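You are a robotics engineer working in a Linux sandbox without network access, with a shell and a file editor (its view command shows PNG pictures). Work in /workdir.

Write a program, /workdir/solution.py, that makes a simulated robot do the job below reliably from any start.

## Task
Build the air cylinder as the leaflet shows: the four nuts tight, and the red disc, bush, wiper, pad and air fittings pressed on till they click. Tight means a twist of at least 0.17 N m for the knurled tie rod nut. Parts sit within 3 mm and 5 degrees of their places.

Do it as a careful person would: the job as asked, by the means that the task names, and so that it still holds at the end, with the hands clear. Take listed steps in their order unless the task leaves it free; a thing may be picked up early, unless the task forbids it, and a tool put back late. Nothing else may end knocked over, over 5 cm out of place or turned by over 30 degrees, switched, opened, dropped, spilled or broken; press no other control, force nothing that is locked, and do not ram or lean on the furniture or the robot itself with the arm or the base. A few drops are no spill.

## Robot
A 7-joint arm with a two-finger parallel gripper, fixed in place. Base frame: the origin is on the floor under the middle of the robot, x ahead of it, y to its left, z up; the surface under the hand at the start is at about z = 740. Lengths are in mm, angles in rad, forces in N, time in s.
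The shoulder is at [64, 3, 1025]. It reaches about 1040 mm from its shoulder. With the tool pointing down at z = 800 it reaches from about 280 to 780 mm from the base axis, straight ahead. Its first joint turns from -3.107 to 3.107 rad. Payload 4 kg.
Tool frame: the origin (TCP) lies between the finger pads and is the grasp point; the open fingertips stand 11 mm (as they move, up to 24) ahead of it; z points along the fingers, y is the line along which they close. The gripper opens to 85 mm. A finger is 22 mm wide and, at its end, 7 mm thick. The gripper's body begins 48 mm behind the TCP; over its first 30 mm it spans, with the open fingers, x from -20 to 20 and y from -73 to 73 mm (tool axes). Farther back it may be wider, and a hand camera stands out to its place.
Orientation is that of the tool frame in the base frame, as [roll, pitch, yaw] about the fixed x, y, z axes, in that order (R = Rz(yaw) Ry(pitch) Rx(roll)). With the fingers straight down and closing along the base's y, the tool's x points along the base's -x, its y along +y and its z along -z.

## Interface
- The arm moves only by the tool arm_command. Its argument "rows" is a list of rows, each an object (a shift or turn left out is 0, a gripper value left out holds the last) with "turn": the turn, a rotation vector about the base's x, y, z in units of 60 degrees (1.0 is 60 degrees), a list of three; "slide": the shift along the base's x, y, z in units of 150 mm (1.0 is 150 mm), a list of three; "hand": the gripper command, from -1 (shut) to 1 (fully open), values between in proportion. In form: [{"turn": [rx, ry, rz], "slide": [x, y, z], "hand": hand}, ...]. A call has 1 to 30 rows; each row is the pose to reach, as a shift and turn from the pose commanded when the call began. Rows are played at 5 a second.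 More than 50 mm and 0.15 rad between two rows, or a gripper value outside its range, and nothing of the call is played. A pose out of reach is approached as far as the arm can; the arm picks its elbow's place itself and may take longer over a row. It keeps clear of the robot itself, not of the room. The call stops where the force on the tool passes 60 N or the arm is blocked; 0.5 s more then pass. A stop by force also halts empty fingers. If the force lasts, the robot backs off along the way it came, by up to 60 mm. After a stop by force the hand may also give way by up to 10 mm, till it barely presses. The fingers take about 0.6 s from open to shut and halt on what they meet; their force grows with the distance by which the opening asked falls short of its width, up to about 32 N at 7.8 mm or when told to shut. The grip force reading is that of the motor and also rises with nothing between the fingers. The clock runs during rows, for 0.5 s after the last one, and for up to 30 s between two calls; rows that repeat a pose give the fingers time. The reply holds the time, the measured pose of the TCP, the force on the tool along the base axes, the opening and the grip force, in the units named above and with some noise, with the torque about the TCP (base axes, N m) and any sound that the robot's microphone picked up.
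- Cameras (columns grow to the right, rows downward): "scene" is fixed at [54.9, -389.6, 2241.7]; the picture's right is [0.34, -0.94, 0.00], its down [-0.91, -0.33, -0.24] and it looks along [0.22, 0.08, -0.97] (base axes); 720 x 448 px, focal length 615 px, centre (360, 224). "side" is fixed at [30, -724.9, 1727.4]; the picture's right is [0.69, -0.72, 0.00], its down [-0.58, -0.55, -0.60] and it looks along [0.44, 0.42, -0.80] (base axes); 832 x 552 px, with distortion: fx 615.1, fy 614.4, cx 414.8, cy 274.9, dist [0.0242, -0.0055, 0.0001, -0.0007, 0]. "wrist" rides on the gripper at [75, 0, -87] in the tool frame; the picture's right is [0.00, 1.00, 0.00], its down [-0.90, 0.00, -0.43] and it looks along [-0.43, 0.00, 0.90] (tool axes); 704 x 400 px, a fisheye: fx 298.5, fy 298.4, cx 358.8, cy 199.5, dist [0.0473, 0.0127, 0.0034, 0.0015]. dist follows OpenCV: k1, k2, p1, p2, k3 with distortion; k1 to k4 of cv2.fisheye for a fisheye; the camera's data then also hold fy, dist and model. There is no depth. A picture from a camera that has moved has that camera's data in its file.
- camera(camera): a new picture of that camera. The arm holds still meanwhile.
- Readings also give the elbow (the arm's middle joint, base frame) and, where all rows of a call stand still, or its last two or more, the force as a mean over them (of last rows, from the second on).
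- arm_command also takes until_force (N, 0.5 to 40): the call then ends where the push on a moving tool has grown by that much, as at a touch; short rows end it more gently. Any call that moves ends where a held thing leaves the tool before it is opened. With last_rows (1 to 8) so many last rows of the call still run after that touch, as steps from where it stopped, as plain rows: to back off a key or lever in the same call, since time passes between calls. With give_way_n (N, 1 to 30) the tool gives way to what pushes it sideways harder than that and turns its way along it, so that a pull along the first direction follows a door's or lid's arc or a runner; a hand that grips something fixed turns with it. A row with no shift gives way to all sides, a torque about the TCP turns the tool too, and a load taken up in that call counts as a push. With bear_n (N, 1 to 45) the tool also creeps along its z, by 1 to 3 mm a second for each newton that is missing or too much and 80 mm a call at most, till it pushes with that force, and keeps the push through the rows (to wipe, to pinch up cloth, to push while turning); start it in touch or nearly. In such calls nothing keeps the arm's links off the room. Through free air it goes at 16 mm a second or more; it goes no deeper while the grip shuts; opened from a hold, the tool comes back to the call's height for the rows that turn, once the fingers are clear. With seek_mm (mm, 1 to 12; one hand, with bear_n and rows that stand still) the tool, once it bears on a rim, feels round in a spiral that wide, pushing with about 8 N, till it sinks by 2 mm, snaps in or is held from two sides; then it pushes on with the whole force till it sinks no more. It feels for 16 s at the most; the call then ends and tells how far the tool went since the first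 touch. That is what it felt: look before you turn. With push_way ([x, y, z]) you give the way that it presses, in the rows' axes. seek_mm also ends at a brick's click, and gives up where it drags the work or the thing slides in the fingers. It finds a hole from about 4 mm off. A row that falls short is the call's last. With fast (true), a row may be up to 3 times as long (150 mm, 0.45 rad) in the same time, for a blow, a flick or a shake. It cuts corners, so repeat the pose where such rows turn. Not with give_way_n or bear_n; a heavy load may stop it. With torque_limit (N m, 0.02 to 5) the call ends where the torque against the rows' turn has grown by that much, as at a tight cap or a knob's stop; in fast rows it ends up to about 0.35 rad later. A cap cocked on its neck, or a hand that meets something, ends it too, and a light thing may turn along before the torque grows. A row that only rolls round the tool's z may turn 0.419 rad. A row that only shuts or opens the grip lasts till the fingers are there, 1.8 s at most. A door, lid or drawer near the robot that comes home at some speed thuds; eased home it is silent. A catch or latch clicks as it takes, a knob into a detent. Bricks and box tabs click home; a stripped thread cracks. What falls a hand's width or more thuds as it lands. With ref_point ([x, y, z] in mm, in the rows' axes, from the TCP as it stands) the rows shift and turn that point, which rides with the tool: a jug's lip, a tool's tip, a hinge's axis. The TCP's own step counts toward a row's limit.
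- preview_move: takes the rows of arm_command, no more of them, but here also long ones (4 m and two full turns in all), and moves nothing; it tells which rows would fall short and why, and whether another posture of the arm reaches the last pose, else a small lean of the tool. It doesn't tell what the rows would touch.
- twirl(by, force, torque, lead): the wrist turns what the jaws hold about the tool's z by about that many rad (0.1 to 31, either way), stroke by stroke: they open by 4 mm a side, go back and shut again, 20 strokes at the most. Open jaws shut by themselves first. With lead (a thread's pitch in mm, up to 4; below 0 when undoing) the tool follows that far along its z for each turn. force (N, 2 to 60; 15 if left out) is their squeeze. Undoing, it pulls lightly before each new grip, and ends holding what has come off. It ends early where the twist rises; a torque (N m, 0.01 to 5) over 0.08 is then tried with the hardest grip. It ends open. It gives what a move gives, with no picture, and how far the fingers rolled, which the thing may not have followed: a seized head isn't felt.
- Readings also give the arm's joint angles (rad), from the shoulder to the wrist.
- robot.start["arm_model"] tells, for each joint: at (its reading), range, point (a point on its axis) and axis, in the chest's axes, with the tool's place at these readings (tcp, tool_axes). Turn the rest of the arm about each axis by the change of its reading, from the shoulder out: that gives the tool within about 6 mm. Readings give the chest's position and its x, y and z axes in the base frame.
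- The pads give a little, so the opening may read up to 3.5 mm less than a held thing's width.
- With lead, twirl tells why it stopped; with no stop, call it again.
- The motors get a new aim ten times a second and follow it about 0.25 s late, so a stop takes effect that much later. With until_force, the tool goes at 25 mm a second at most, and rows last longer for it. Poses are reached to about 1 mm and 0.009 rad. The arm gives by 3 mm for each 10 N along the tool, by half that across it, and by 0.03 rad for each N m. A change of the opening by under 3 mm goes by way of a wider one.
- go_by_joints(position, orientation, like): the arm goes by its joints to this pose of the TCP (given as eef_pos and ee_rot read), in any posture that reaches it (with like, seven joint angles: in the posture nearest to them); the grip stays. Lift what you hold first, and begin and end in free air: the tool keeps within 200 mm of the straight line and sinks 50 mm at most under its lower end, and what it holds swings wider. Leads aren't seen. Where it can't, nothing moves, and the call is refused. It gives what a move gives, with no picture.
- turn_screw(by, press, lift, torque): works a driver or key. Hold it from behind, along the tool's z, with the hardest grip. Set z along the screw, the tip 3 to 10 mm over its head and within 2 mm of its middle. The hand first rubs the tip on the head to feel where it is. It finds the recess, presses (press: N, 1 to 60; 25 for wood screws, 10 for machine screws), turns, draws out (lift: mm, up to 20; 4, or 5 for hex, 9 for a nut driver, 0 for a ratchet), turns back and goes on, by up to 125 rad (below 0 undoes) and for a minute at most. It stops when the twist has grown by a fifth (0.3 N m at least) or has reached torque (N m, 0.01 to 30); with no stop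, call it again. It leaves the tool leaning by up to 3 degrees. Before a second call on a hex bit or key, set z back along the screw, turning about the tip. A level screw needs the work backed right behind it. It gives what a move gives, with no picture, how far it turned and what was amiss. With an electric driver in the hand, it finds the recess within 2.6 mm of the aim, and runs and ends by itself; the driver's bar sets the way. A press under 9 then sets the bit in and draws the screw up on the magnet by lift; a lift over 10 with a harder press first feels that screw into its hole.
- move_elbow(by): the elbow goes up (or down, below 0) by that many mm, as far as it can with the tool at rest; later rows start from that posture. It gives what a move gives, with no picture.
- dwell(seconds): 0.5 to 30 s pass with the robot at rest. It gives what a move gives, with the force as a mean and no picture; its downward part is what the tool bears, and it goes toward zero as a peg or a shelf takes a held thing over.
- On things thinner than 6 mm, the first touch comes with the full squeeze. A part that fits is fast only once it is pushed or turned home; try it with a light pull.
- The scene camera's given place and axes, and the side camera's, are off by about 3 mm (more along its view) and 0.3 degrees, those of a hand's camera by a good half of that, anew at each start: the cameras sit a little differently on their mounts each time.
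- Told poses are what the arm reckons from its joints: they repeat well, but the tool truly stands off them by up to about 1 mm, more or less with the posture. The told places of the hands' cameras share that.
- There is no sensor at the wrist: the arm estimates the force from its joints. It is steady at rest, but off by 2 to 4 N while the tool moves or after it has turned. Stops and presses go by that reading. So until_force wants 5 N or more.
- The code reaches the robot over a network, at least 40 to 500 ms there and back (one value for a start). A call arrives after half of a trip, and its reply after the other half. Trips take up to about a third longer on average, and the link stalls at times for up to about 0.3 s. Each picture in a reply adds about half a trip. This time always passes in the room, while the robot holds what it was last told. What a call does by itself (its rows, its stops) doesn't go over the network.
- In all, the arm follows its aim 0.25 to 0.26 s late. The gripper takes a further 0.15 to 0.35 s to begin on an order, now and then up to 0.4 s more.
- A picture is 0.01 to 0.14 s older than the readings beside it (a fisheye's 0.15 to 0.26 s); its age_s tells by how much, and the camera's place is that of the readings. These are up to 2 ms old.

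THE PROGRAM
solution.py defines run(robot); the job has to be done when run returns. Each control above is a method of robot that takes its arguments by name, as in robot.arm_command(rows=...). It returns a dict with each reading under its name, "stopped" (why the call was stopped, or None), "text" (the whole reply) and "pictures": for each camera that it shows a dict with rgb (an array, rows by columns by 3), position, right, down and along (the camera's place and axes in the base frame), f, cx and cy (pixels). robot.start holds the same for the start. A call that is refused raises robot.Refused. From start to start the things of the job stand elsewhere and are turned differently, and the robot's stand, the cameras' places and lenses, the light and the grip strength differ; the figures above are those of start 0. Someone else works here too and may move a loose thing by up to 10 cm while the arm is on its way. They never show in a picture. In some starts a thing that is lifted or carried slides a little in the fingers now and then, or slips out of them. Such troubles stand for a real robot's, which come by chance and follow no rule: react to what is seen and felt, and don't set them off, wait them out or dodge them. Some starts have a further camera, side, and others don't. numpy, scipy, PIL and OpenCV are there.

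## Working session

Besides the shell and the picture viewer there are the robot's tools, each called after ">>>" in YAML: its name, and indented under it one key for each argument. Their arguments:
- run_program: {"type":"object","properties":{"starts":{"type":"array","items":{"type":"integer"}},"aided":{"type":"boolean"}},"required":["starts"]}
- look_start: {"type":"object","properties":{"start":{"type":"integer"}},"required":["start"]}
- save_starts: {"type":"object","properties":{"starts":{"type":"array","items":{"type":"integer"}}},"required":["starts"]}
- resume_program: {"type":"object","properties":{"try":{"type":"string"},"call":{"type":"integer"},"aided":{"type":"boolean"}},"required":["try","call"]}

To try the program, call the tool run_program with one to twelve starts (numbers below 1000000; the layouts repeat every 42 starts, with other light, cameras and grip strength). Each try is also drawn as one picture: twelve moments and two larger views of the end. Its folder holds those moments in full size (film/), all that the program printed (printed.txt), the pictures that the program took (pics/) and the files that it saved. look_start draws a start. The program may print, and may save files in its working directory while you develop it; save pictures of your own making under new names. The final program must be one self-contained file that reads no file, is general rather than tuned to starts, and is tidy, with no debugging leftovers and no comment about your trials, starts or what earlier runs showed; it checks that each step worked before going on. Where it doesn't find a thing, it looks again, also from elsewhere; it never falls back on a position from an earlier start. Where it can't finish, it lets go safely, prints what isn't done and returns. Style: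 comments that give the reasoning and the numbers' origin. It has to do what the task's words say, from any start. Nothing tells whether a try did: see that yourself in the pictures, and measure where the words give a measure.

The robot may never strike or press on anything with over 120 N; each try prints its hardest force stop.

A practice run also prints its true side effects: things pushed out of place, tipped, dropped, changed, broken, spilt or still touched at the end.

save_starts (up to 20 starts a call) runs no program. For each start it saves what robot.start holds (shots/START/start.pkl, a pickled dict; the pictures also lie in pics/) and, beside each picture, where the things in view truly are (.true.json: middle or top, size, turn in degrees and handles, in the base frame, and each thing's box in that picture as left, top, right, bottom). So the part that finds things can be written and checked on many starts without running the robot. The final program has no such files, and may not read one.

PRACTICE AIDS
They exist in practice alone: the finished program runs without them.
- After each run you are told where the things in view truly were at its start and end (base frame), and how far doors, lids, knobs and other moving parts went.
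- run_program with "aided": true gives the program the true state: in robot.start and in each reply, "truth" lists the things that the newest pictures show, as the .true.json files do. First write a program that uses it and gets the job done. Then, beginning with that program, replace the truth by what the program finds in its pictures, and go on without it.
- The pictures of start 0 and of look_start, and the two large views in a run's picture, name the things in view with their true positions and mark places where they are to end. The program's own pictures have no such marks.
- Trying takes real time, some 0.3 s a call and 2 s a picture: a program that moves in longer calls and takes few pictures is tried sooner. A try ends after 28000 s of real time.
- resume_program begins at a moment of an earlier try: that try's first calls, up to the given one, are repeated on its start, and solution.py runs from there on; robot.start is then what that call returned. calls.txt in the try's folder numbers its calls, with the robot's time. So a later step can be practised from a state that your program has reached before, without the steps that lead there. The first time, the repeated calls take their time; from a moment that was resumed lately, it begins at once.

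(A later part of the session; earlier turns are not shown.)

```bash
cd /workdir/dev; ls; wc -l src/*.py; cat mk
```

```text
au.py
base0.py
base1.py
det.py
devlog.py
e1.py
e10.py
e2.py
e3.py
e4.py
e5.py
e6.py
e7.py
e8.py
e9.py
ed.py
exp.py
f1.py
h1.py
h2.py
h3.py
h4.py
h5.py
h6.py
kin0.py
lf
lg
lk
meas.py
mk
mont.py
off.py
plan.py
r1.py
r2.py
sm
src
src_old1
src_old2
t1.py
t2.py
t3.py
t4.py
t5.py
t6.py
t7.py
x1.py
x2.py
x3.py
x4.py
x5.py
x6.py
x7.py
x8.py
   152 src/10_geom.py
   132 src/20_view.py
   195 src/30_arm.py
   274 src/45_shapes.py
   113 src/50_chart.py
    54 src/55_fixture.py
   275 src/60_bench.py
   422 src/70_handler.py
   450 src/80_builder.py
  2067 total
#!/bin/bash
cd /workdir/dev; cat src/*.py devlog.py "$@" > ../solution.py; python -m py_compile ../solution.py
```

```bash
cd /workdir/dev; cat src/10_geom.py src/20_view.py src/30_arm.py
```

```text
from collections import Counter

import cv2
import numpy as np
from scipy import ndimage
from scipy.optimize import least_squares
from scipy.spatial.transform import Rotation

# ---------------------------------------------------------------------------------------------
# Geometry and the hand camera
# ---------------------------------------------------------------------------------------------

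UP = np.array([0.0, 0.0, 1.0])
BENCH = 740.0  # height of the work surface, from the robot's description


def vec(*values):
    return np.array(values, float)


def norm(v):
    return np.linalg.norm(v, axis=-1)


def unit(v):
    v = np.asarray(v, float)
    return v / (norm(v)[..., None] + 1e-12)


def wrap(angle):
    return (angle + np.pi) % (2 * np.pi) - np.pi


def level(angle):
    """The horizontal unit vector(s) with this heading."""
    return np.stack([np.cos(angle), np.sin(angle), np.zeros_like(angle, float)], -1)


def heading(v):
    return np.arctan2(v[1], v[0])


def at_height(p, z):
    return vec(p[0], p[1], z)


def rot(rotvec):
    return cv2.Rodrigues(np.asarray(rotvec, float))[0]


def rotvec_of(matrix):
    return Rotation.from_matrix(matrix).as_rotvec()


def angle_between(a, b):
    return np.arctan2(norm(np.cross(a, b)), np.sum(a * b, -1))


def swing(a, b):
    """The shortest turn from direction a to direction b, as a rotation vector."""
    return unit(np.cross(a, b)) * angle_between(a, b)


def hand_axes(yaw, lean=(0, 0, 0)):
    """Tool axes with the fingers down and the camera toward x, then leant, then turned by yaw."""
    return rot(UP * yaw) @ rot(lean) @ np.diag([1.0, -1.0, -1.0])


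def yaw_and_lean(axes):
    lean = swing(-UP, axes[:, 2])
    yaw = heading((rot(-lean) @ axes)[:, 0])
    return yaw, rot(-UP * yaw) @ lean


def sample(image, uv):
    """Bilinear values of an image at pixel positions of any shape."""
    flat = uv.reshape(-1, 2).astype(np.float32)
    count = len(flat)
    grid = np.resize(flat, (count // 1024 + 1, 1024, 2))  # remap wants sides under 32767
    values = cv2.remap(image, grid, None, cv2.INTER_LINEAR, borderMode=cv2.BORDER_REPLICATE)
    return values.reshape((-1,) + image.shape[2:])[:count].reshape(uv.shape[:-1] + image.shape[2:])


class Pose:
    def __init__(self, pos, axes=np.eye(3)):
        self.pos, self.axes = np.asarray(pos, float), axes

    def out(self, points):
        """From this frame to the outer one."""
        return np.asarray(points, float) @ self.axes.T + self.pos

    def into(self, points):
        return (points - self.pos) @ self.axes

    def __mul__(self, inner):
        return Pose(self.out(inner.pos), self.axes @ inner.axes)

    def inverse(self):
        return Pose(-self.pos @ self.axes, self.axes.T)

    def shifted(self, by):
        return Pose(self.pos + by, self.axes)

    def backed(self, distance):
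        return self.shifted(-self.axis * distance)

    def turned(self, turn, about):
        return Pose(about, rot(turn)) * self.shifted(-about)

    def turn_to(self, other):
        return rotvec_of(other.axes @ self.axes.T)

    def toward(self, other, share):
        return Pose(self.pos + (other.pos - self.pos) * share,
                    rot(self.turn_to(other) * share) @ self.axes)

    @property
    def axis(self):
        return self.axes[:, 2]


def standing(pos, axis=UP):
    return Pose(pos, rot(swing(UP, axis)) if axis[2] > -0.999 else np.diag([1.0, -1.0, -1.0]))


class Solid:
    """A box, or a cylinder where only one half width is given, from low to top along its z."""

    def __init__(self, pose, halves, low, top):
        self.pose = pose * Pose(UP * (low + top) / 2)
        self.half = vec(*halves, (top - low) / 2)
        self.size = norm(self.half)

    def gap(self, points):
        """Distance of points from its surface; below 0 inside."""
        p = abs(self.pose.into(points))
        if len(self.half) == 2:
            p = np.stack([np.hypot(p[..., 0], p[..., 1]), p[..., 2]], -1)
        p -= self.half
        return norm(np.maximum(p, 0)) + np.minimum(p.max(-1), 0)

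    def grown(self, sideways, downward):
        return Solid(self.pose, self.half[:-1] + sideways, -self.half[-1] - downward, self.half[-1])


def gap_to(solids, points):
    """Distance of each point from the nearest solid, up to 99 mm."""
    low, high = points.reshape(-1, 3).min(0), points.reshape(-1, 3).max(0)
    near = [s for s in solids if norm(s.pose.pos - s.pose.pos.clip(low, high)) < s.size + 99]
    return np.min([solid.gap(points) for solid in near] + [np.full(points.shape[:-1], 99.0)], 0)


def tip_ahead(opening):
    """How far the fingertips stand ahead of the TCP. They swing on 57.5 mm links, which gives
    the described 11 mm when open and 24 mm when shut."""
    return np.sqrt(57.5 ** 2 - (opening / 2 - 5.5) ** 2) - 33.2


def finger_prisms(opening):
    """The gripper's pieces as (half width in x, outline in y and z), measured in the hand
    camera's pictures: pad, its backing, inner link, middle joint, outer link; then the palm."""
    y, z = opening / 2, tip_ahead(opening)
    one_side = [
        (11.0, [(y, z), (y + 7, z), (y + 7, z - 38), (y, z - 38)]),
        (8.0, [(y + 7, z - 9), (y + 13, z - 11), (y + 13, z - 38), (y + 7, z - 38)]),
        (14.0, [(y, z - 38), (y + 13, z - 37), (22, -72), (8, -66)]),
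        (8.0, [(y + 10, z - 42), (y + 28, z - 45), (y + 28, z - 62), (y + 4, z - 62)]),
        (14.0, [(y + 20, z - 44), (y + 32, z - 45), (71, -78), (56, -78)])]
    prisms = [(w, np.array(o) * [side, 1]) for w, o in one_side for side in (1, -1)]
    return prisms + [(20.0, vec((-25, -52), (25, -52), (40, -78), (-40, -78)))]


def hand_cloud(opening):
    """Points all over the gripper, the wrist behind it and the camera, in the tool's frame."""
    points = [(x, *yz) for half, outline in finger_prisms(opening) for x in (-half, 0, half)
              for a, b in zip(outline, np.roll(outline, 1, 0))
              for yz in np.linspace(a, b, int(norm(b - a) / 7) + 1, endpoint=False)]
    points += [42 * level(a * np.pi / 6) - UP * z for a in range(12) for z in range(80, 360, 25)]
    points += [(x, y, z) for x in range(40, 101, 15) for y in range(-30, 31, 15)
               for z in (-72, -100, -130)]
    return vec(*points)


def ramp(x, zero, one):
    return np.clip((x - zero) / (one - zero), 0, 1)


# Where the description puts the hand camera in the tool's frame (axes: right, down, along).
CAMERA = Pose([75, 0, -87], rot([0, -0.445, 0]) @ rot(UP * np.pi / 2))


class View:
    """A picture of the hand camera (a fisheye) with its place, and the colours in it."""

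    def __init__(self, picture, tool, opening, mount):
        self.rgb = np.asarray(picture["rgb"], np.float32)
        self.focal = vec(picture["f"], picture["fy"])
        self.centre = vec(picture["cx"], picture["cy"])
        self.lens = np.r_[picture["dist"][::-1], 1.0]
        u, _, vt = np.linalg.svd(np.array([picture[k] for k in ("right", "down", "along")]).T)
        self.told, self.tool = Pose(picture["position"], u @ vt), tool
        carried = tool * CAMERA
        self.offset = np.r_[self.told.pos - carried.pos, rotvec_of(self.told.axes @ carried.axes.T)]
        self.pos, self.axes = carried.pos, carried.axes
        self._hide_gripper(opening)
        self.remount(mount)
        self._colours = {}

    def remount(self, mount):
        """Corrects the told place: by a shift and a turn in the camera's own axes (six numbers),
        and by its mean offset from the place where the tool's reading puts it (six more)."""
        axes = rot(-mount[9:]) @ self.told.axes
        self.pos = self.told.pos - mount[6:9] + axes @ mount[:3]
        self.axes = axes @ rot(mount[3:6])

    def project(self, points):
        q = (points - self.pos) @ self.axes
        off = np.hypot(q[..., 0], q[..., 1]) + 1e-9
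        angle = np.minimum(np.arctan2(off, q[..., 2]), 1.5)
        scale = angle * np.polyval(self.lens, angle * angle) / off
        return q[..., :2] * scale[..., None] * self.focal + self.centre

    def sees(self, uv):
        return sample(self.clear, uv)

    def hide(self, points):
        """Rules out the pixels behind a convex thing."""
        hull = cv2.convexHull(np.round(self.project(points)).astype(np.int32))
        cv2.fillConvexPoly(self.clear, hull, 0)

    def _hide_gripper(self, opening):
        self.clear = np.zeros(self.rgb.shape[:2], np.float32)
        cv2.circle(self.clear[2:-2], tuple(int(c) for c in self.centre), 345, 1, -1)  # bright disc
        for half, outline in finger_prisms(opening):
            self.hide(self.tool.out([(x, y, z) for x in (half, -half) for y, z in outline]))
        no_chinks = cv2.morphologyEx(self.clear, cv2.MORPH_OPEN, np.ones((15, 15), np.uint8))
        self.clear = cv2.erode(no_chinks, np.ones((7, 7), np.uint8), borderValue=0)

    def colour(self, name):
        """How much (0 to 1) each pixel is of that colour. Light and colour cast vary, so the
        log ratios of red and blue to green, and log brightness, count from the green mat's."""
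        if not self._colours:
            r, g, b = cv2.split(np.log(cv2.GaussianBlur(self.rgb, (0, 0), 0.6) + 10))
            tones = np.stack([r - g, b - g, g])
            greenish = (tones[0] < -0.11) & (tones[1] < 0) & (g > 4) & (self.clear > 0)
            mat = np.median(tones[:, greenish], 1) if greenish.sum() > 500 else vec(-.17, -.15, 5)
            self._colours["tones"] = tones - mat[:, None, None].astype(np.float32)
        if name not in self._colours:
            self._colours[name] = COLOURS[name](*self._colours["tones"]).astype(np.float32)
        return self._colours[name]


def greyness(r, b):
    return ramp(r + b, 0.08, 0.2) * ramp(abs(r - b - 0.03), 0.24, 0.14)


def yellowness(r, b, v):
    """Yellow pales in bright light, brass nearly to white, and its tint bleeds over edges. So
    its edge is put where tint or brightness has fallen half way from the best nearby."""
    tint, nearby = np.exp(v) * (np.exp(r) - np.exp(b)), np.ones((7, 7))
    share = tint / np.maximum(cv2.dilate(tint, nearby), 0.25)
    yellow = np.maximum(ramp(share, 0.4, 0.6) * ramp(b, -0.05, -0.2),
                        ramp(v, 0.1, 0.3) * ramp(b, 0.07, 0) * ramp(r - b, 0.1, 0.18))
    return yellow * ramp(v - cv2.dilate(np.where(yellow > 0.7, v, -3), nearby), -0.6, -0.25)


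# Typical (red, blue, brightness) against the mat: black (.16, .15, -.7), metal and white (.18,
# .14, .4), blue (-.2, .6), brown (.29, .03, -.5), red (1.2, .1), yellow and brass (.3, -.7),
# green (-.46, -.33). The ramps lie about half way between neighbours.
COLOURS = {
    "mat": lambda r, b, v: ramp(np.hypot(r, b), 0.16, 0.08) * ramp(v, -0.9, -0.6),
    "black": lambda r, b, v: np.maximum(greyness(r, b) * ramp(v, -0.15, -0.45),
                                        ramp(v, -0.5, -0.8) * ramp(abs(r - b), 0.24, 0.14)),
    "light": lambda r, b, v: greyness(r, b) * ramp(v, -0.35, -0.05),
    "grey": lambda r, b, v: greyness(r, b),
    "blue": lambda r, b, v: ramp(b - r, 0.18, 0.5),
    "brown": lambda r, b, v: (ramp(r - b, 0.09, 0.19) * ramp(v, -0.05, -0.3) * ramp(r, 0.6, 0.45)
                              * ramp(b, -0.2, -0.1)),
    "red": lambda r, b, v: ramp(r, 0.4, 0.75) * ramp(b, -0.35, -0.2),
    "yellow": yellowness,
    "green": lambda r, b, v: ramp(r, -0.1, -0.3) * ramp(b, -0.05, -0.18),
}


# ---------------------------------------------------------------------------------------------
# The arm
# ---------------------------------------------------------------------------------------------

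class Setback(Exception):
    """A step did not go as meant; the caller may put things right and try again."""


class Defeat(Exception):
    """The job can't be finished."""


class Arm:
    """Moves by poses. `tool` is the measured pose. Rows count from the commanded one, which the
    robot doesn't tell; it is kept here as `aim`, and learnt anew after every stop."""

    def __init__(self, robot):
        self.robot = robot
        self.opening_asked = 85.0
        self.snaps = self.pops = 0  # how often a part was heard to click home, and to spring off
        self._take(robot.start)
        self._forget_aim()
        model = robot.start["arm_model"]
        points = np.array(model["point"]) + robot.start["chest position"]
        self.shoulder = at_height(points[0], points[1][2])
        self.upper = norm(points[3] - points[1])
        self.fore = norm(points[5] - points[3])
        self.hand = norm(np.array(model["tcp"]) - model["point"][5])
        self.limits = np.array(model["range"])

    def _take(self, reply):
        self.tool = Pose(reply["eef_pos"], Rotation.from_euler("xyz", reply["ee_rot"]).as_matrix())
        self.elbow = np.array(reply["elbow"], float)
        self.opening = reply["opening"]
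        self.stopped = reply["stopped"] or ""

    def _forget_aim(self):
        self.aim, self.agreed = self.tool, 0

    def _learn_aim(self):
        """Free moves end up to 0.6 mm off at random, so their running mean is the aim's error."""
        self.agreed = 1 if norm(self.tool.pos - self.aim.pos) > 1.6 else min(self.agreed + 1, 6)
        self.aim = self.aim.toward(self.tool, 1 / self.agreed)

    def call(self, control, **arguments):
        try:
            reply = getattr(self.robot, control)(**arguments)
        except self.robot.Refused as refusal:
            raise Setback(f"the robot refused a move: {refusal}")
        if control != "camera":
            self._take(reply)
        heard = reply.get("heard") or ""
        self.snaps += heard.count("snap")
        self.pops += heard.count("pop")
        return reply

    def wrist(self, pose):
        return pose.out(-UP * self.hand)

    def links(self, pose):
        """Points along the middle of the arm's outer part. The arm places its elbow itself, so
        that is taken as anywhere from straight up to nearly level on either side."""
        wrist = self.wrist(pose)
        way, span = unit(wrist - self.shoulder), norm(wrist - self.shoulder)
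        along = min(self.upper, (span ** 2 + self.upper ** 2 - self.fore ** 2) / (2 * span))
        up = unit(UP - way * way[2]) * np.sqrt(self.upper ** 2 - along ** 2)
        elbows = self.shoulder + along * way + [rot(way * a) @ up for a in np.linspace(-1.3, 1.3, 9)]
        return np.r_[np.linspace((self.shoulder + elbows) / 2, elbows, 4),
                     np.linspace(elbows, wrist, 6)]

    def posture(self, pose, margin=0.12):
        """Joint angles with the elbow straight up, or None where the pose is out of reach."""
        wrist = self.wrist(pose) - self.shoulder
        a, b, d = self.upper, self.fore, norm(wrist)
        if not a - b < d < a + b - 80 * margin:
            return None
        bend = np.arccos((d * d - a * a - b * b) / (2 * a * b))
        lift = angle_between(wrist, UP) - np.arctan2(b * np.sin(bend), a + b * np.cos(bend))
        forearm = rot(UP * heading(wrist)) @ rot([0, lift + bend, 0])
        m = forearm.T @ pose.axes @ np.diag([-1, -1, 1])
        joints = vec(heading(wrist), lift, 0, bend, -np.arctan2(m[1, 2], m[0, 2]),
                     np.arccos(np.clip(m[2, 2], -1, 1)), -np.arctan2(m[2, 1], -m[2, 0]))
        inside = (joints > self.limits[:, 0] + margin) & (joints < self.limits[:, 1] - margin)
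        return joints if inside.all() else None

    def bearing(self, pos):
        return heading(pos - self.shoulder)

    def radius(self, pos):
        return norm((pos - self.shoulder)[..., :2])

    def polar(self, bearing, radius, z):
        return at_height(self.shoulder + radius * level(bearing), z)

    def play(self, poses, opening=None, **options):
        """Sends poses as rows, 30 to a call. False if a call was stopped or fell short."""
        if opening is not None:
            self.opening_asked = float(np.clip(opening, 0, 85))
        for first in range(0, len(poses), 30):
            batch = poses[first:first + 30]
            rows = [{"slide": ((pose.pos - self.aim.pos) / 150).tolist(),
                     "turn": (self.aim.turn_to(pose) / (np.pi / 3)).tolist(),
                     "hand": self.opening_asked / 42.5 - 1} for pose in batch]
            reply = self.call("arm_command", rows=rows, **options)
            self.aim = batch[-1]
            if self.stopped or "out of reach" in reply["text"] or "bear_n" in options:
                self._forget_aim()
                return False
        return True

    def line(self, end, step=45.0, start=None):
        """Poses along a straight line; a row may be 50 mm and 0.15 rad long at most."""
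        start = start or self.aim
        count = int(max(norm(end.pos - start.pos) / step, norm(start.turn_to(end)) / 0.14)) + 1
        return [start.toward(end, (k + 1) / count) for k in range(count)]

    def coordinates(self, pose):
        """Bearing, radius, height, yaw and lean. The yaw lies within half a turn of the outward
        direction, as the last joint's range does, so no way between two crosses its end."""
        yaw, lean = yaw_and_lean(pose.axes)
        outward = self.bearing(self.wrist(pose))
        return vec(self.bearing(pose.pos), self.radius(pose.pos), pose.pos[2],
                   wrap(yaw - outward) + outward, *lean)

    def turning(self, pose):
        """How far the wrist must roll to get to a pose."""
        return abs(self.coordinates(pose)[3] - self.coordinates(self.aim)[3])

    def arc(self, end, start=None):
        """Poses round the robot's axis."""
        a, b = self.coordinates(start or self.aim), self.coordinates(end)
        d = b - a
        length = norm(vec(d[0] * max(a[1], b[1]), d[1], d[2]))
        count = int(max(length / 42, (abs(d[3]) + norm(d[4:])) / 0.135)) + 1
        return [Pose(self.polar(*c[:3]), hand_axes(c[3], c[4:]))
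                for c in np.linspace(a, b, count + 1)[1:]]

    def follow(self, poses, opening=None):
        """Plays a way through free air and rests at its end, so that a picture may follow."""
        if not self.play(poses + poses[-1:], opening):
            raise Setback(f"the arm did not get through ({self.stopped or 'out of reach'})")
        self._learn_aim()

    def move(self, pose, step=45.0, opening=None):
        self.follow(self.line(pose, step), opening)

    def settle(self, pose):
        """The arm ignores errors under 0.6 mm. So a pose is taken anew, a little higher or
        lower each time, until it is hit closely enough sideways."""
        for attempt in range(6):
            if norm((pose.pos - self.tool.pos)[:2]) < 0.35 + 0.03 * attempt:
                break
            self.move(pose.shifted(UP * (2.0, 0.0, 1.5, -0.5)[attempt % 4]))

    def set_opening(self, opening):
        self.play([self.aim] * 2, opening)

    def touch(self, pose, force=6, step=5.0):
        """Moves slowly toward a pose; True if it met something on the way. The force reading is
        off by up to 4 N in motion, so 6 N is the lightest sure touch."""
        met = not self.play(self.line(pose, step), until_force=force)
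        if "left the tool" in self.stopped:
            raise Setback("the part slipped out of the fingers")
        return met

    def feel_for_hole(self, axes):
        """Dabs a part that has met a rim down on spots round about; True once it sinks or is
        caught. Rims are chamfered, so the search starts afresh round each spot that is deeper.
        Aimed 3 mm too deep, the arm pushes with 5 N. Sliding would wrench the rod sideways, and
        some 7 N at its end spring the bush."""
        best, misses = Pose(self.tool.pos, axes), 0
        for count in range(60):
            misses += 1
            spot = best.shifted(0.6 * misses ** 0.5 * level(2.4 * count))  # a sunflower's pattern
            lifted = Pose(at_height(self.tool.pos, spot.pos[2] + 2.5), axes)
            free = self.play([lifted] + [spot.shifted(UP * z) for z in (2.5, 1, -3, -3)])
            deeper = best.pos[2] - self.tool.pos[2]
            if deeper > 1.8 or not free or norm((self.tool.pos - spot.pos)[:2]) > 2:
                return True
            if deeper > 0.25:
                best, misses = Pose(self.tool.pos, axes), 0
        return False

    def straighten(self, pose):
        """Goes to a pose by the joints, so that the elbow ends straight up."""
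        self.call("go_by_joints", position=pose.pos.tolist(), like=self.posture(pose, 0).tolist(),
                  orientation=Rotation.from_matrix(pose.axes).as_euler("xyz").tolist())
        self._forget_aim()

    def twirl(self, **arguments):
        self.call("twirl", **arguments)
        self._forget_aim()
        self.opening_asked = self.opening
```

```bash
cd /workdir/dev; cat src/45_shapes.py src/50_chart.py src/55_fixture.py
```

```text
# ---------------------------------------------------------------------------------------------
# The parts' shapes, and fitting them to pictures
# ---------------------------------------------------------------------------------------------

def circle(radius, z, centre=(0, 0)):
    """Points and tangents round a level circle."""
    angles = np.linspace(0, 2 * np.pi, int(16 + 1.3 * radius), endpoint=False)
    return level(angles) * radius + vec(*centre, z), level(angles + np.pi / 2)


def stretch(a, b):
    """Points and tangents along a straight edge, short of its corners."""
    count = int(norm(b - a) / 4) + 1
    return a + np.outer((np.arange(count) + 0.5) / count, b - a), np.tile(unit(b - a), (count, 1))


class Shape:
    """A turned part as it is to be fitted: bands (top, radius, colour of the faces, colour of
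    the side) from its foot at z = 0 up. Polished sides mirror the room and have no colour.
    grip is the band that the fingers hold; tips is the height of their ends then."""

    round = True

    def __init__(self, name, bands, bore, grip, tips, count=1):
        self.name, self.bore, self.tips, self.count = name, bore, tips, count
        self.bands = [(low, *band) for low, band in zip([0] + [b[0] for b in bands], bands)]
        self.height = bands[-1][0]
        self.radius = max(band[1] for band in bands)
        self.grip, self.width = self.bands[grip][:2], 2 * bands[grip][1]
        self.balance = np.average([(low + top) / 2 for low, top, *_ in self.bands], weights=[
            (top - low) * (r * r - bore * bore) for low, top, r, _, _ in self.bands])
        self.flat = self.height < 10
        self.cloud = np.concatenate([circle(radius, z)[0] for low, top, radius, _, _ in self.bands
                                     for z in np.linspace(low, top, int((top - low) / 8) + 2)])

    def edges(self, eye):
        found = [circle(self.bore, z) for z in (0, self.height) if self.bore]
        for low, top, radius, _, _ in self.bands:
            found += [circle(radius, low), circle(radius, top)]
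            if norm(eye[:2]) > 1.5 * radius:
                for side in (1, -1):
                    p = radius * level(heading(eye) + side * np.arccos(radius / norm(eye[:2])))
                    found.append(stretch(p + UP * low, p + UP * top))
        return found

    def surfaces(self, eye, rays, shrink):
        """Per surface: the distance along each ray, whether the ray meets it, and its colour."""
        a, b = np.sum(rays[:, :2] ** 2, 1) + 1e-12, rays[:, :2] @ eye[:2]
        bore = self.bore and self.bore + shrink
        for low, top, radius, face, side in self.bands:
            low, top, radius = low + shrink, top - shrink, radius - shrink
            for z in (low, top):
                t = (z - eye[2]) / (rays[:, 2] + 1e-12)
                r = norm(eye[:2] + rays[:, :2] * t[:, None])
                yield t, (r <= radius) & (r >= bore), face
            for r, sign, colour in ((radius, -1, side), (bore, 1, side if self.flat else "")):
                root = b * b - a * (eye[:2] @ eye[:2] - r * r)
                t = (sign * np.sqrt(np.maximum(root, 0)) - b) / a
                z = eye[2] + t * rays[:, 2]
                yield t, (root > 0) & (z > low) & (z < top), colour

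    def cast(self, eye, points, shrink=0.0):
        """Distance and colour ("air" for none) of what is first met toward each point."""
        depth, seen = np.full(len(points), np.inf), np.full(len(points), "air", "U6")
        for t, met, colour in self.surfaces(eye, unit(points - eye), shrink):
            nearer = met & (t > 0) & (t < depth)
            depth[nearer], seen[nearer] = t[nearer], colour
        return depth, seen

    def outline(self, eye):
        """The edges seen from eye: points, the way across each, the colours ahead and behind."""
        points, along = map(np.concatenate, zip(*self.edges(eye)))
        across = unit(np.cross(along, points - eye))
        keep = self.cast(eye, points, 0.1)[0] > norm(points - eye) - 0.05
        points, across = points[keep], across[keep]
        return (points, across, self.cast(eye, points + 1.2 * across)[1],
                self.cast(eye, points - 1.2 * across)[1])

    def when_lying(self, colours):
        """A polished part on its side mirrors the ceiling in its sides, the mat in its faces."""
        polished = any(not band[4] for band in self.bands)
        return np.where(colours == "", "light", np.where(polished & (colours == "light"), "", colours))

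    def lowest(self, axis):
        """Height of the lowest point over the origin when the part's axis points this way."""
        sine = np.hypot(axis[0], axis[1])
        return min(z * axis[2] - radius * sine for low, top, radius, _, _ in self.bands
                   for z in (low, top))

    def resting(self, spot, axis=UP):
        """The pose with this axis in which its middle is over spot and it rests at that height."""
        return standing(at_height(spot - axis * self.height / 2, spot[2] - self.lowest(axis)), axis)

    def attitudes(self):
        """Its axis in each way that it can rest: upright, on its side, on its head."""
        if self.flat or not self.round:
            return [UP]
        lying = min((vec(np.sin(a), 0, np.cos(a)) for a in np.radians(np.arange(65, 106))),
                    key=lambda axis: self.balance * axis[2] - self.lowest(axis))
        return [UP, lying] + [-UP] * (self.height < 40)

    def solids(self, pose):
        return [Solid(pose, [radius], low, top) for low, top, radius, _, _ in self.bands]


class Cord(Shape):
    """An O-ring: its outline runs at the cord's radius from its middle circle."""

    def outline(self, eye):
        half = self.height / 2
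        middle, along = circle(self.radius - half, half)
        across = unit(np.cross(along, middle - eye))
        across = np.r_[across, -across]
        return (np.r_[middle, middle] - half * across, across, np.full(len(across), "black"),
                np.full(len(across), "air"))


class Plate(Shape):
    """A level face with holes, given by its corners; bands may stand on it."""

    round = False

    def __init__(self, corners, holes, face, *arguments):
        super().__init__(*arguments)
        self.corners, self.holes, self.face = np.array(corners, float), holes, face
        self.cloud = np.concatenate([points for points, _ in self.edges(UP)] + [self.cloud])

    def edges(self, eye):
        corners = [at_height(c, self.face) for c in self.corners]
        return (super().edges(eye) + [circle(r, self.face, (x, y)) for x, y, r in self.holes]
                + [stretch(a, b) for a, b in zip(corners, corners[1:] + corners[:1])])

    def surfaces(self, eye, rays, shrink):
        yield from super().surfaces(eye, rays, shrink)
        t = (self.face - shrink - eye[2]) / (rays[:, 2] + 1e-12)
        x, y = (eye[:2] + rays[:, :2] * t[:, None]).T
        met = np.zeros(len(t), bool)
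        for a, b in zip(self.corners, np.roll(self.corners, 1, 0)):
            met ^= ((a[1] > y) != (b[1] > y)) & (x < a[0])  # all edges run along x or y
        for hole_x, hole_y, r in self.holes:
            met &= np.hypot(x - hole_x, y - hole_y) > r
        yield t, met, "light"

    def solids(self, pose):
        return super().solids(pose) + [Solid(pose, (40, 40), 6, self.face),
                                       Solid(pose * Pose([55, 0, 0]), (15, 13), 6, self.face)]


def ring(name, colour, outside, bore, height, chamfer=1):
    bands = [(height - chamfer, outside / 2), (height, outside / 2 - chamfer)]
    return Shape(name, [(*band, colour, colour) for band in bands], bore / 2, 0, 0.8)


TIE_RODS = [(30, 30), (-30, -30), (30, -30), (-30, 30)]  # crosswise, the order of tightening
PORT = 58.0  # from the cylinder's axis to the port in either lug

SEAL = Cord("barrel seal", [(4, 29, "black", "black")], 25, 0, 0.2)
ROD = Shape("piston rod", [(15, 6, "", ""), (21, 24.5, "light", ""), (33, 13.8, "light", ""),
                           (122, 8, "", ""), (137, 4.8, "light", "")], 0, 3, 97)
BLUE = ring("piston seal", "blue", 49, 29.4, 8)
BROWN = ring("sensor ring", "brown", 46, 29.4, 6)
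RED = ring("retaining disc", "red", 49, 17.6, 8, 2)
YELLOW = ring("cushion ring", "yellow", 34, 16.8, 6, 0.5)
BARREL = Shape("cylinder barrel", [(64, 28, "light", "")], 25, 0, 54)
HEAD = Plate([(-40, -40), (40, -40), (40, -13), (70, -13), (70, 13), (40, 13), (40, 40), (-40, 40)],
             [(x, y, 4.7) for x, y in TIE_RODS] + [(PORT, 0, 5.2), (0, 0, 11)], 24,
             "cylinder head", [(24, 16.7, "", ""), (36, 16.7, "light", "light")], 12, 1, 25.5)
NUT = Shape("tie rod nut", [(9, 8.2, "black", "black"), (22.6, 12, "black", "black")], 0, 1, 14.5, 4)
BUSH = Shape("rod bush", [(16, 10.8, "yellow", "yellow"), (24, 14, "yellow", "yellow")], 8.3, 1, 17)
WIPER = ring("rod wiper ring", "green", 27.4, 17.8, 8, 1.5)
PAD = Shape("pressure pad", [(18, 13.5, "black", "black"), (24, 20, "light", "light")], 0, 1, 12)
FITTING = Shape("air fitting", [(9, 4.8, "yellow", "yellow"), (16, 8, "", ""), (25, 7, "", ""),
                                (29, 6.5, "blue", "blue")], 0, 2, 17, 2)
FITTING.balance = 15  # its upper end is light, so it lies level on its hexagon


def seen_outline(shape, pose, view):
    """A part's outline in a view, and how far inside each edge its colour begins. Lying, its
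    polished sides mirror the ceiling only where they face upward."""
    points, across, *sides = shape.outline(pose.into(view.pos))
    inset = np.zeros(len(points))
    if abs(pose.axis[2]) < 0.5:
        flank = (abs(across[:, 2]) < 0.02) & ((sides[0] == "") != (sides[1] == ""))
        inset = 0.3 * norm(points[:, :2]) * flank
        sides = [shape.when_lying(side) for side in sides]
    return points, across, inset, *sides


def likeness(shape, pose, views, shifts=np.zeros((1, 3)), cluttered=False):
    """For each shift of the pose, how well (up to 1) the part's colours end at its outline.
    Before a cluttered ground, which may have the same colour, a step in brightness will do."""
    total, seen, count = np.zeros(len(shifts)), np.zeros(len(shifts)), 0
    for view in views:
        points, across, inset, ahead, behind = seen_outline(shape, pose, view)
        step = max(0.8, 1.4 * norm(view.pos - pose.pos) / view.focal[0])  # past the blur
        for colour in (set(ahead) | set(behind)) & set(COLOURS):
            side = (ahead == colour).astype(float) - (behind == colour)
            own = side != 0
            if own.any():
                inside, outside = (
                    view.project(pose.out((points + across * (side * by)[:, None])[own])
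                                 + shifts[:, None]) for by in (step + inset, -step))
                clear = view.sees(inside) * view.sees(outside)
                ends = 1 - sample(view.colour(colour), outside)
                if cluttered:
                    contrast = norm(sample(view.rgb, inside) - sample(view.rgb, outside))
                    ends = np.maximum(ends, 0.8 * ramp(contrast, 20, 70))
                total += np.sum(clear * sample(view.colour(colour), inside) * ends, 1)
                seen += clear.sum(1)
                count += own.sum()
    return total / np.maximum(seen, 0.4 * count + 1e-9)


def best_guess(shape, guesses, shifts, views, cluttered=False):
    scores = np.array([likeness(shape, guess, views, shifts, cluttered) for guess in guesses])
    guess, shift = np.unravel_index(scores.argmax(), scores.shape)
    return guesses[guess].shifted(shifts[shift])


def trace_edges(shape, pose, view, reach):
    """Seeks each edge of the outline within reach pixels. Gives the part's points, where they
    are seen, the direction across the edge (out of the part), and how clear the edge is."""
    points, across, _, ahead, behind = seen_outline(shape, pose, view)
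    swap = ~np.isin(behind, list(COLOURS))
    across = np.where(swap[:, None], -across, across)
    inner, outer = np.where(swap, ahead, behind), np.where(swap, behind, ahead)
    uv = view.project(pose.out(points))
    normal = unit(view.project(pose.out(points + 0.1 * across)) - uv)
    steps = np.arange(-reach - 1, reach + 1.01, 0.25)
    line = uv[:, None] + steps[:, None] * normal[:, None]
    slope = norm(ndimage.gaussian_filter1d(sample(view.rgb, line), 2.5, 1, order=1, mode="nearest"))
    liking = np.tile(np.exp(-(steps / reach) ** 2), (len(uv), 1))
    for colour in set(inner) & set(COLOURS):
        own = (inner == colour) & (outer != colour)
        shift = 1.5 * normal[own, None]
        image = view.colour(colour)
        liking[own] *= 0.15 + ramp(sample(image, line[own] - shift)
                                   - sample(image, line[own] + shift), 0, 0.7)
    peaks = (slope[:, 4:-4] >= slope[:, 3:-5]) & (slope[:, 4:-4] > slope[:, 5:-3])
    merit = (slope * liking)[:, 4:-4] * peaks
    best, rows = merit.argmax(1) + 4, np.arange(len(uv))
    before, peak, after = (slope[rows, best + k] for k in (-1, 0, 1))
    offset = steps[best] + 0.125 * (after - before) / np.maximum(2 * peak - before - after, 1e-6)
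    weight = ramp(merit.max(1), 0.3, 2.0) * view.sees(line[:, 0]) * view.sees(line[:, -1])
    weight *= np.where(np.isin(inner, list(COLOURS)) & (inner != outer), 1.0, 0.25)
    keep = weight > 0.05
    return points[keep], (uv + offset[:, None] * normal)[keep], normal[keep], weight[keep]


def refine(shape, pose, views, spread=(20, 20, 20), tilt=1.0, reaches=(4, 2.5, 1.5),
           axes=np.eye(3)):
    """Fits a pose to the edges in the views. spread (mm, along the axes) and tilt (rad) tell how
    far it may be off. Chamfers and blur make outlines a little thinner; that is fitted along."""
    middle = pose.out(UP * shape.height / 2)
    known = vec(*spread, *np.broadcast_to(tilt, 2), 1e-3 if shape.round else 1.0, 0.5)

    def moved(x):
        return pose.turned(pose.axes @ x[3:6], middle).shifted(axes @ x[:3])

    def misses(x):
        at, found = moved(x), []
        for view, (points, uv, normal, weight) in zip(views, traces):
            miss = np.sum((view.project(at.out(points)) - uv) * normal, 1) + x[6]
            found.append(weight * miss / np.sqrt(0.25 + miss * miss))  # stray edges count little
        return np.concatenate(found + [x / known])

    x = np.zeros(7)
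    for reach in reaches:
        traces = [trace_edges(shape, moved(x), view, reach) for view in views]
        x = least_squares(misses, x, x_scale=np.minimum(known, [1, 1, 1, .05, .05, .05, 1]),
                          max_nfev=15).x
    return moved(x)


# ---------------------------------------------------------------------------------------------
# Charts of the bench, and finding things in them
# ---------------------------------------------------------------------------------------------

class Chart:
    """The views laid together into plans of the bench, one per colour and height."""

    RES = 2.0  # mm per cell; the finest thing to be found, the barrel's rim, is 3 mm wide

    def __init__(self, views, frame, half):
        self.views, self.frame = views, frame
        spans = [np.arange(-h, h + 1, self.RES) for h in half]
        self.points = frame.out(np.stack(np.meshgrid(*spans, [0.0], indexing="ij"), -1)[:, :, 0])
        self._looks, self._plans = {}, {}

    def _look(self, view, z):
        """The cells that a view shows at under 60 degrees, their pixels and their weights."""
        steep = (view.pos[2] - self.frame.pos[2] - z) / norm(self.points + UP * z - view.pos)
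        cells = steep > 0.5
        uv = view.project(self.points[cells] + UP * z).astype(np.float32)
        clear = sample(cv2.erode(view.clear, np.ones((13, 13), np.uint8)), uv)
        return cells, uv, (clear * (2 * steep[cells]) ** 14).astype(np.float32)

    def plan(self, colour, z):
        if z not in self._looks:
            self._looks[z] = [self._look(view, z) for view in self.views]
        if (colour, z) not in self._plans:
            total, weights = np.zeros((2,) + self.points.shape[:2], np.float32)
            for view, (cells, uv, weight) in zip(self.views, self._looks[z]):
                total[cells] += weight * sample(view.colour(colour), uv)
                weights[cells] += weight
            self._plans[colour, z] = total / (weights + 0.01)
        return self._plans[colour, z]

    def match(self, pattern, size, z, yaw):
        """Per cell, how well (up to 1) a pattern fits there. pattern maps points within size of
        its origin to a list of (colour, where it is, where it is not)."""
        span = np.arange(-int(size / self.RES), int(size / self.RES) + 1) * self.RES
        points = np.stack(np.meshgrid(span, span, [0.0], indexing="ij"), -1).reshape(-1, 3)
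        layers = pattern(points @ rot(UP * yaw))
        return sum(cv2.filter2D(self.plan(colour, z), -1,
                                (on / on.sum() - off / off.sum()).reshape(len(span), -1),
                                borderType=cv2.BORDER_CONSTANT)
                   for colour, on, off in layers) / len(layers)

    def best(self, pattern, size, z, yaws, where=True):
        """The score and the pose of the best fit of a pattern."""
        found = []
        for yaw in yaws:
            score = self.match(pattern, size, z, yaw) * where
            cell = np.unravel_index(score.argmax(), score.shape)
            found.append((score[cell], Pose(self.points[cell], self.frame.axes @ rot(UP * yaw))))
        return max(found, key=lambda fit: fit[0])


def within(points, half_x, half_y, centre=(0, 0)):
    return (abs(points[..., 0] - centre[0]) < half_x) & (abs(points[..., 1] - centre[1]) < half_y)


def fixture_pattern(p):
    base = within(p, 40, 40) | within(p, 13, 15, (0, 55))
    plate = within(p, 64, 84)
    return [("black", plate & ~base, within(p, 80, 100) & ~plate), ("light", base, plate & ~base)]


def rail_pattern(p):
    frame = within(p, 12, 123) & ~within(p, 7, 111)
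    return [("light", frame, within(p, 19, 135) & ~frame)]


def block_pattern(p):
    return [("light", within(p, 30, 112), within(p, 38, 124) & ~within(p, 30, 112))]


def leaflet_pattern(p):
    """Its lower edge, along y, with the bench's mat before it and past its ends."""
    sheet = within(p, 6, 212, (6, 0))
    return [("mat", within(p, 12, 240) & ~sheet, sheet)]


def part_pattern(shape, pose):
    """How a part at this pose looks from far above."""
    def pattern(p):
        seen = shape.cast(pose.into(UP * 1e4), pose.into(p))[1]
        seen = seen.reshape(int(len(p) ** 0.5), -1)
        if abs(pose.axis[2]) < 0.5:
            seen = shape.when_lying(seen)
        return [(colour, seen == colour, (seen != colour) & (seen != "")
                 & ndimage.binary_dilation(seen == colour, iterations=3))
                for colour in COLOURS if np.sum(seen == colour) > 8]
    return pattern


def sightings(chart, shape, axis, where):
    """Rough poses at which the chart shows something like the part resting with this axis."""
    pose = shape.resting(np.zeros(3), axis)
    low, top, radius, _, _ = max(shape.bands[::-1], key=lambda band: band[2] * bool(band[3]))
    lying = abs(axis[2]) < 0.5
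    z = 24 if shape is HEAD else (pose.out(UP * shape.height / 2)[2] if lying else
                                  max(pose.out(UP * low)[2], pose.out(UP * top)[2]))
    z = min((8, 16, 24, 64), key=lambda h: abs(h - z - 0.1))  # few heights, so plans are shared
    count = 1 if shape.round and not lying else 48 if shape in (HEAD, ROD) else 16
    yaws = np.arange(count) * 2 * np.pi / count
    size = 80 if shape is HEAD else np.hypot(shape.radius, lying * shape.height / 2) + 8
    scores = np.array([chart.match(part_pattern(shape, pose), size, z, yaw) for yaw in yaws])
    score = scores.max(0) * where
    peaks = np.argwhere((score == ndimage.maximum_filter(score, 9)) & (score > 0.2))
    peaks = sorted(map(tuple, peaks), key=lambda cell: -score[cell])
    return [(score[cell], Pose(chart.points[cell], chart.frame.axes
                               @ rot(UP * yaws[scores[(..., *cell)].argmax()])) * pose)
            for cell in peaks]


# ---------------------------------------------------------------------------------------------
# The fixture, and the hand camera's true place
# ---------------------------------------------------------------------------------------------

# The fixture's frame has its origin on the bench under the cylinder's axis and y toward the base's
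# port. Its measures, like those of the parts, were triangulated from close pictures.
SCREWS = vec(*[(x, y, 12.6) for x in (56, -56) for y in (76, -76)])


def find_screw(view, near, reach):
    """Pixel of the bright ring of a screw head (8 mm, with a 3.4 mm socket), or None."""
    res = 0.25
    span = np.arange(-reach - 7, reach + 7.01, res)
    grid = near + np.stack([*np.meshgrid(span, span), np.zeros((len(span),) * 2)], -1)
    r = np.hypot(*np.mgrid[-28:29, -28:29]) * res
    ring = cv2.GaussianBlur(((r > 1.7) & (r < 4)).astype(np.float32), (0, 0), 3)
    match = cv2.matchTemplate(sample(view.rgb, view.project(grid)).mean(2), ring,
                              cv2.TM_CCOEFF_NORMED)
    _, best, _, (col, row) = cv2.minMaxLoc(match)
    labels, _ = ndimage.label(match > best - 0.05)
    row, col = ndimage.center_of_mass((match - best + 0.05) * (labels == labels[row, col]))
    uv = view.project(near + vec(col * res - reach, row * res - reach, 0))
    return uv if best > 0.82 and view.sees(uv) > 0.5 else None


def calibrate(views, fixture, mount, height_known):
    """Fits the fixture's pose and the camera's mount to the plate's screws in several views."""
    x = np.r_[fixture.pos, rotvec_of(fixture.axes), mount[:6]]
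    start = np.r_[fixture.pos, 0, 0, x[5], np.zeros(6)]
    # Spreads of what is known beforehand; the mount's are those of the robot's description.
    spread = vec(20, 20, 0.02 if height_known else 2, 0.002, 0.002, 1, 3, 3, 3, *[0.004] * 3)
    for reach in (10, 3):
        found = []
        for view in views:
            view.remount(np.r_[x[6:], mount[6:]])
            for screw in SCREWS:
                uv = find_screw(view, Pose(x[:3], rot(x[3:6])).out(screw), reach)
                if uv is not None:
                    found.append((view, screw, uv))

        def misses(x):
            for view in views:
                view.remount(np.r_[x[6:], mount[6:]])
            pose = Pose(x[:3], rot(x[3:6]))
            pixels = [(view.project(pose.out(screw)) - uv) / 0.25 for view, screw, uv in found]
            return np.concatenate(pixels + [(x - start) / spread])

        fit = least_squares(misses, x, loss="soft_l1", x_scale=np.minimum(spread, 1))
        x = fit.x
    good = int((norm(fit.fun[:-12].reshape(-1, 2)) < 3).sum())
    log('calib', x[:3], x[3:6]*1000, x[6:9], x[9:]*1000, good, len(found), fit.fun[:-12].std()/4)  # DEV
    return Pose(x[:3], rot(x[3:6])), np.r_[x[6:], mount[6:]], good
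```

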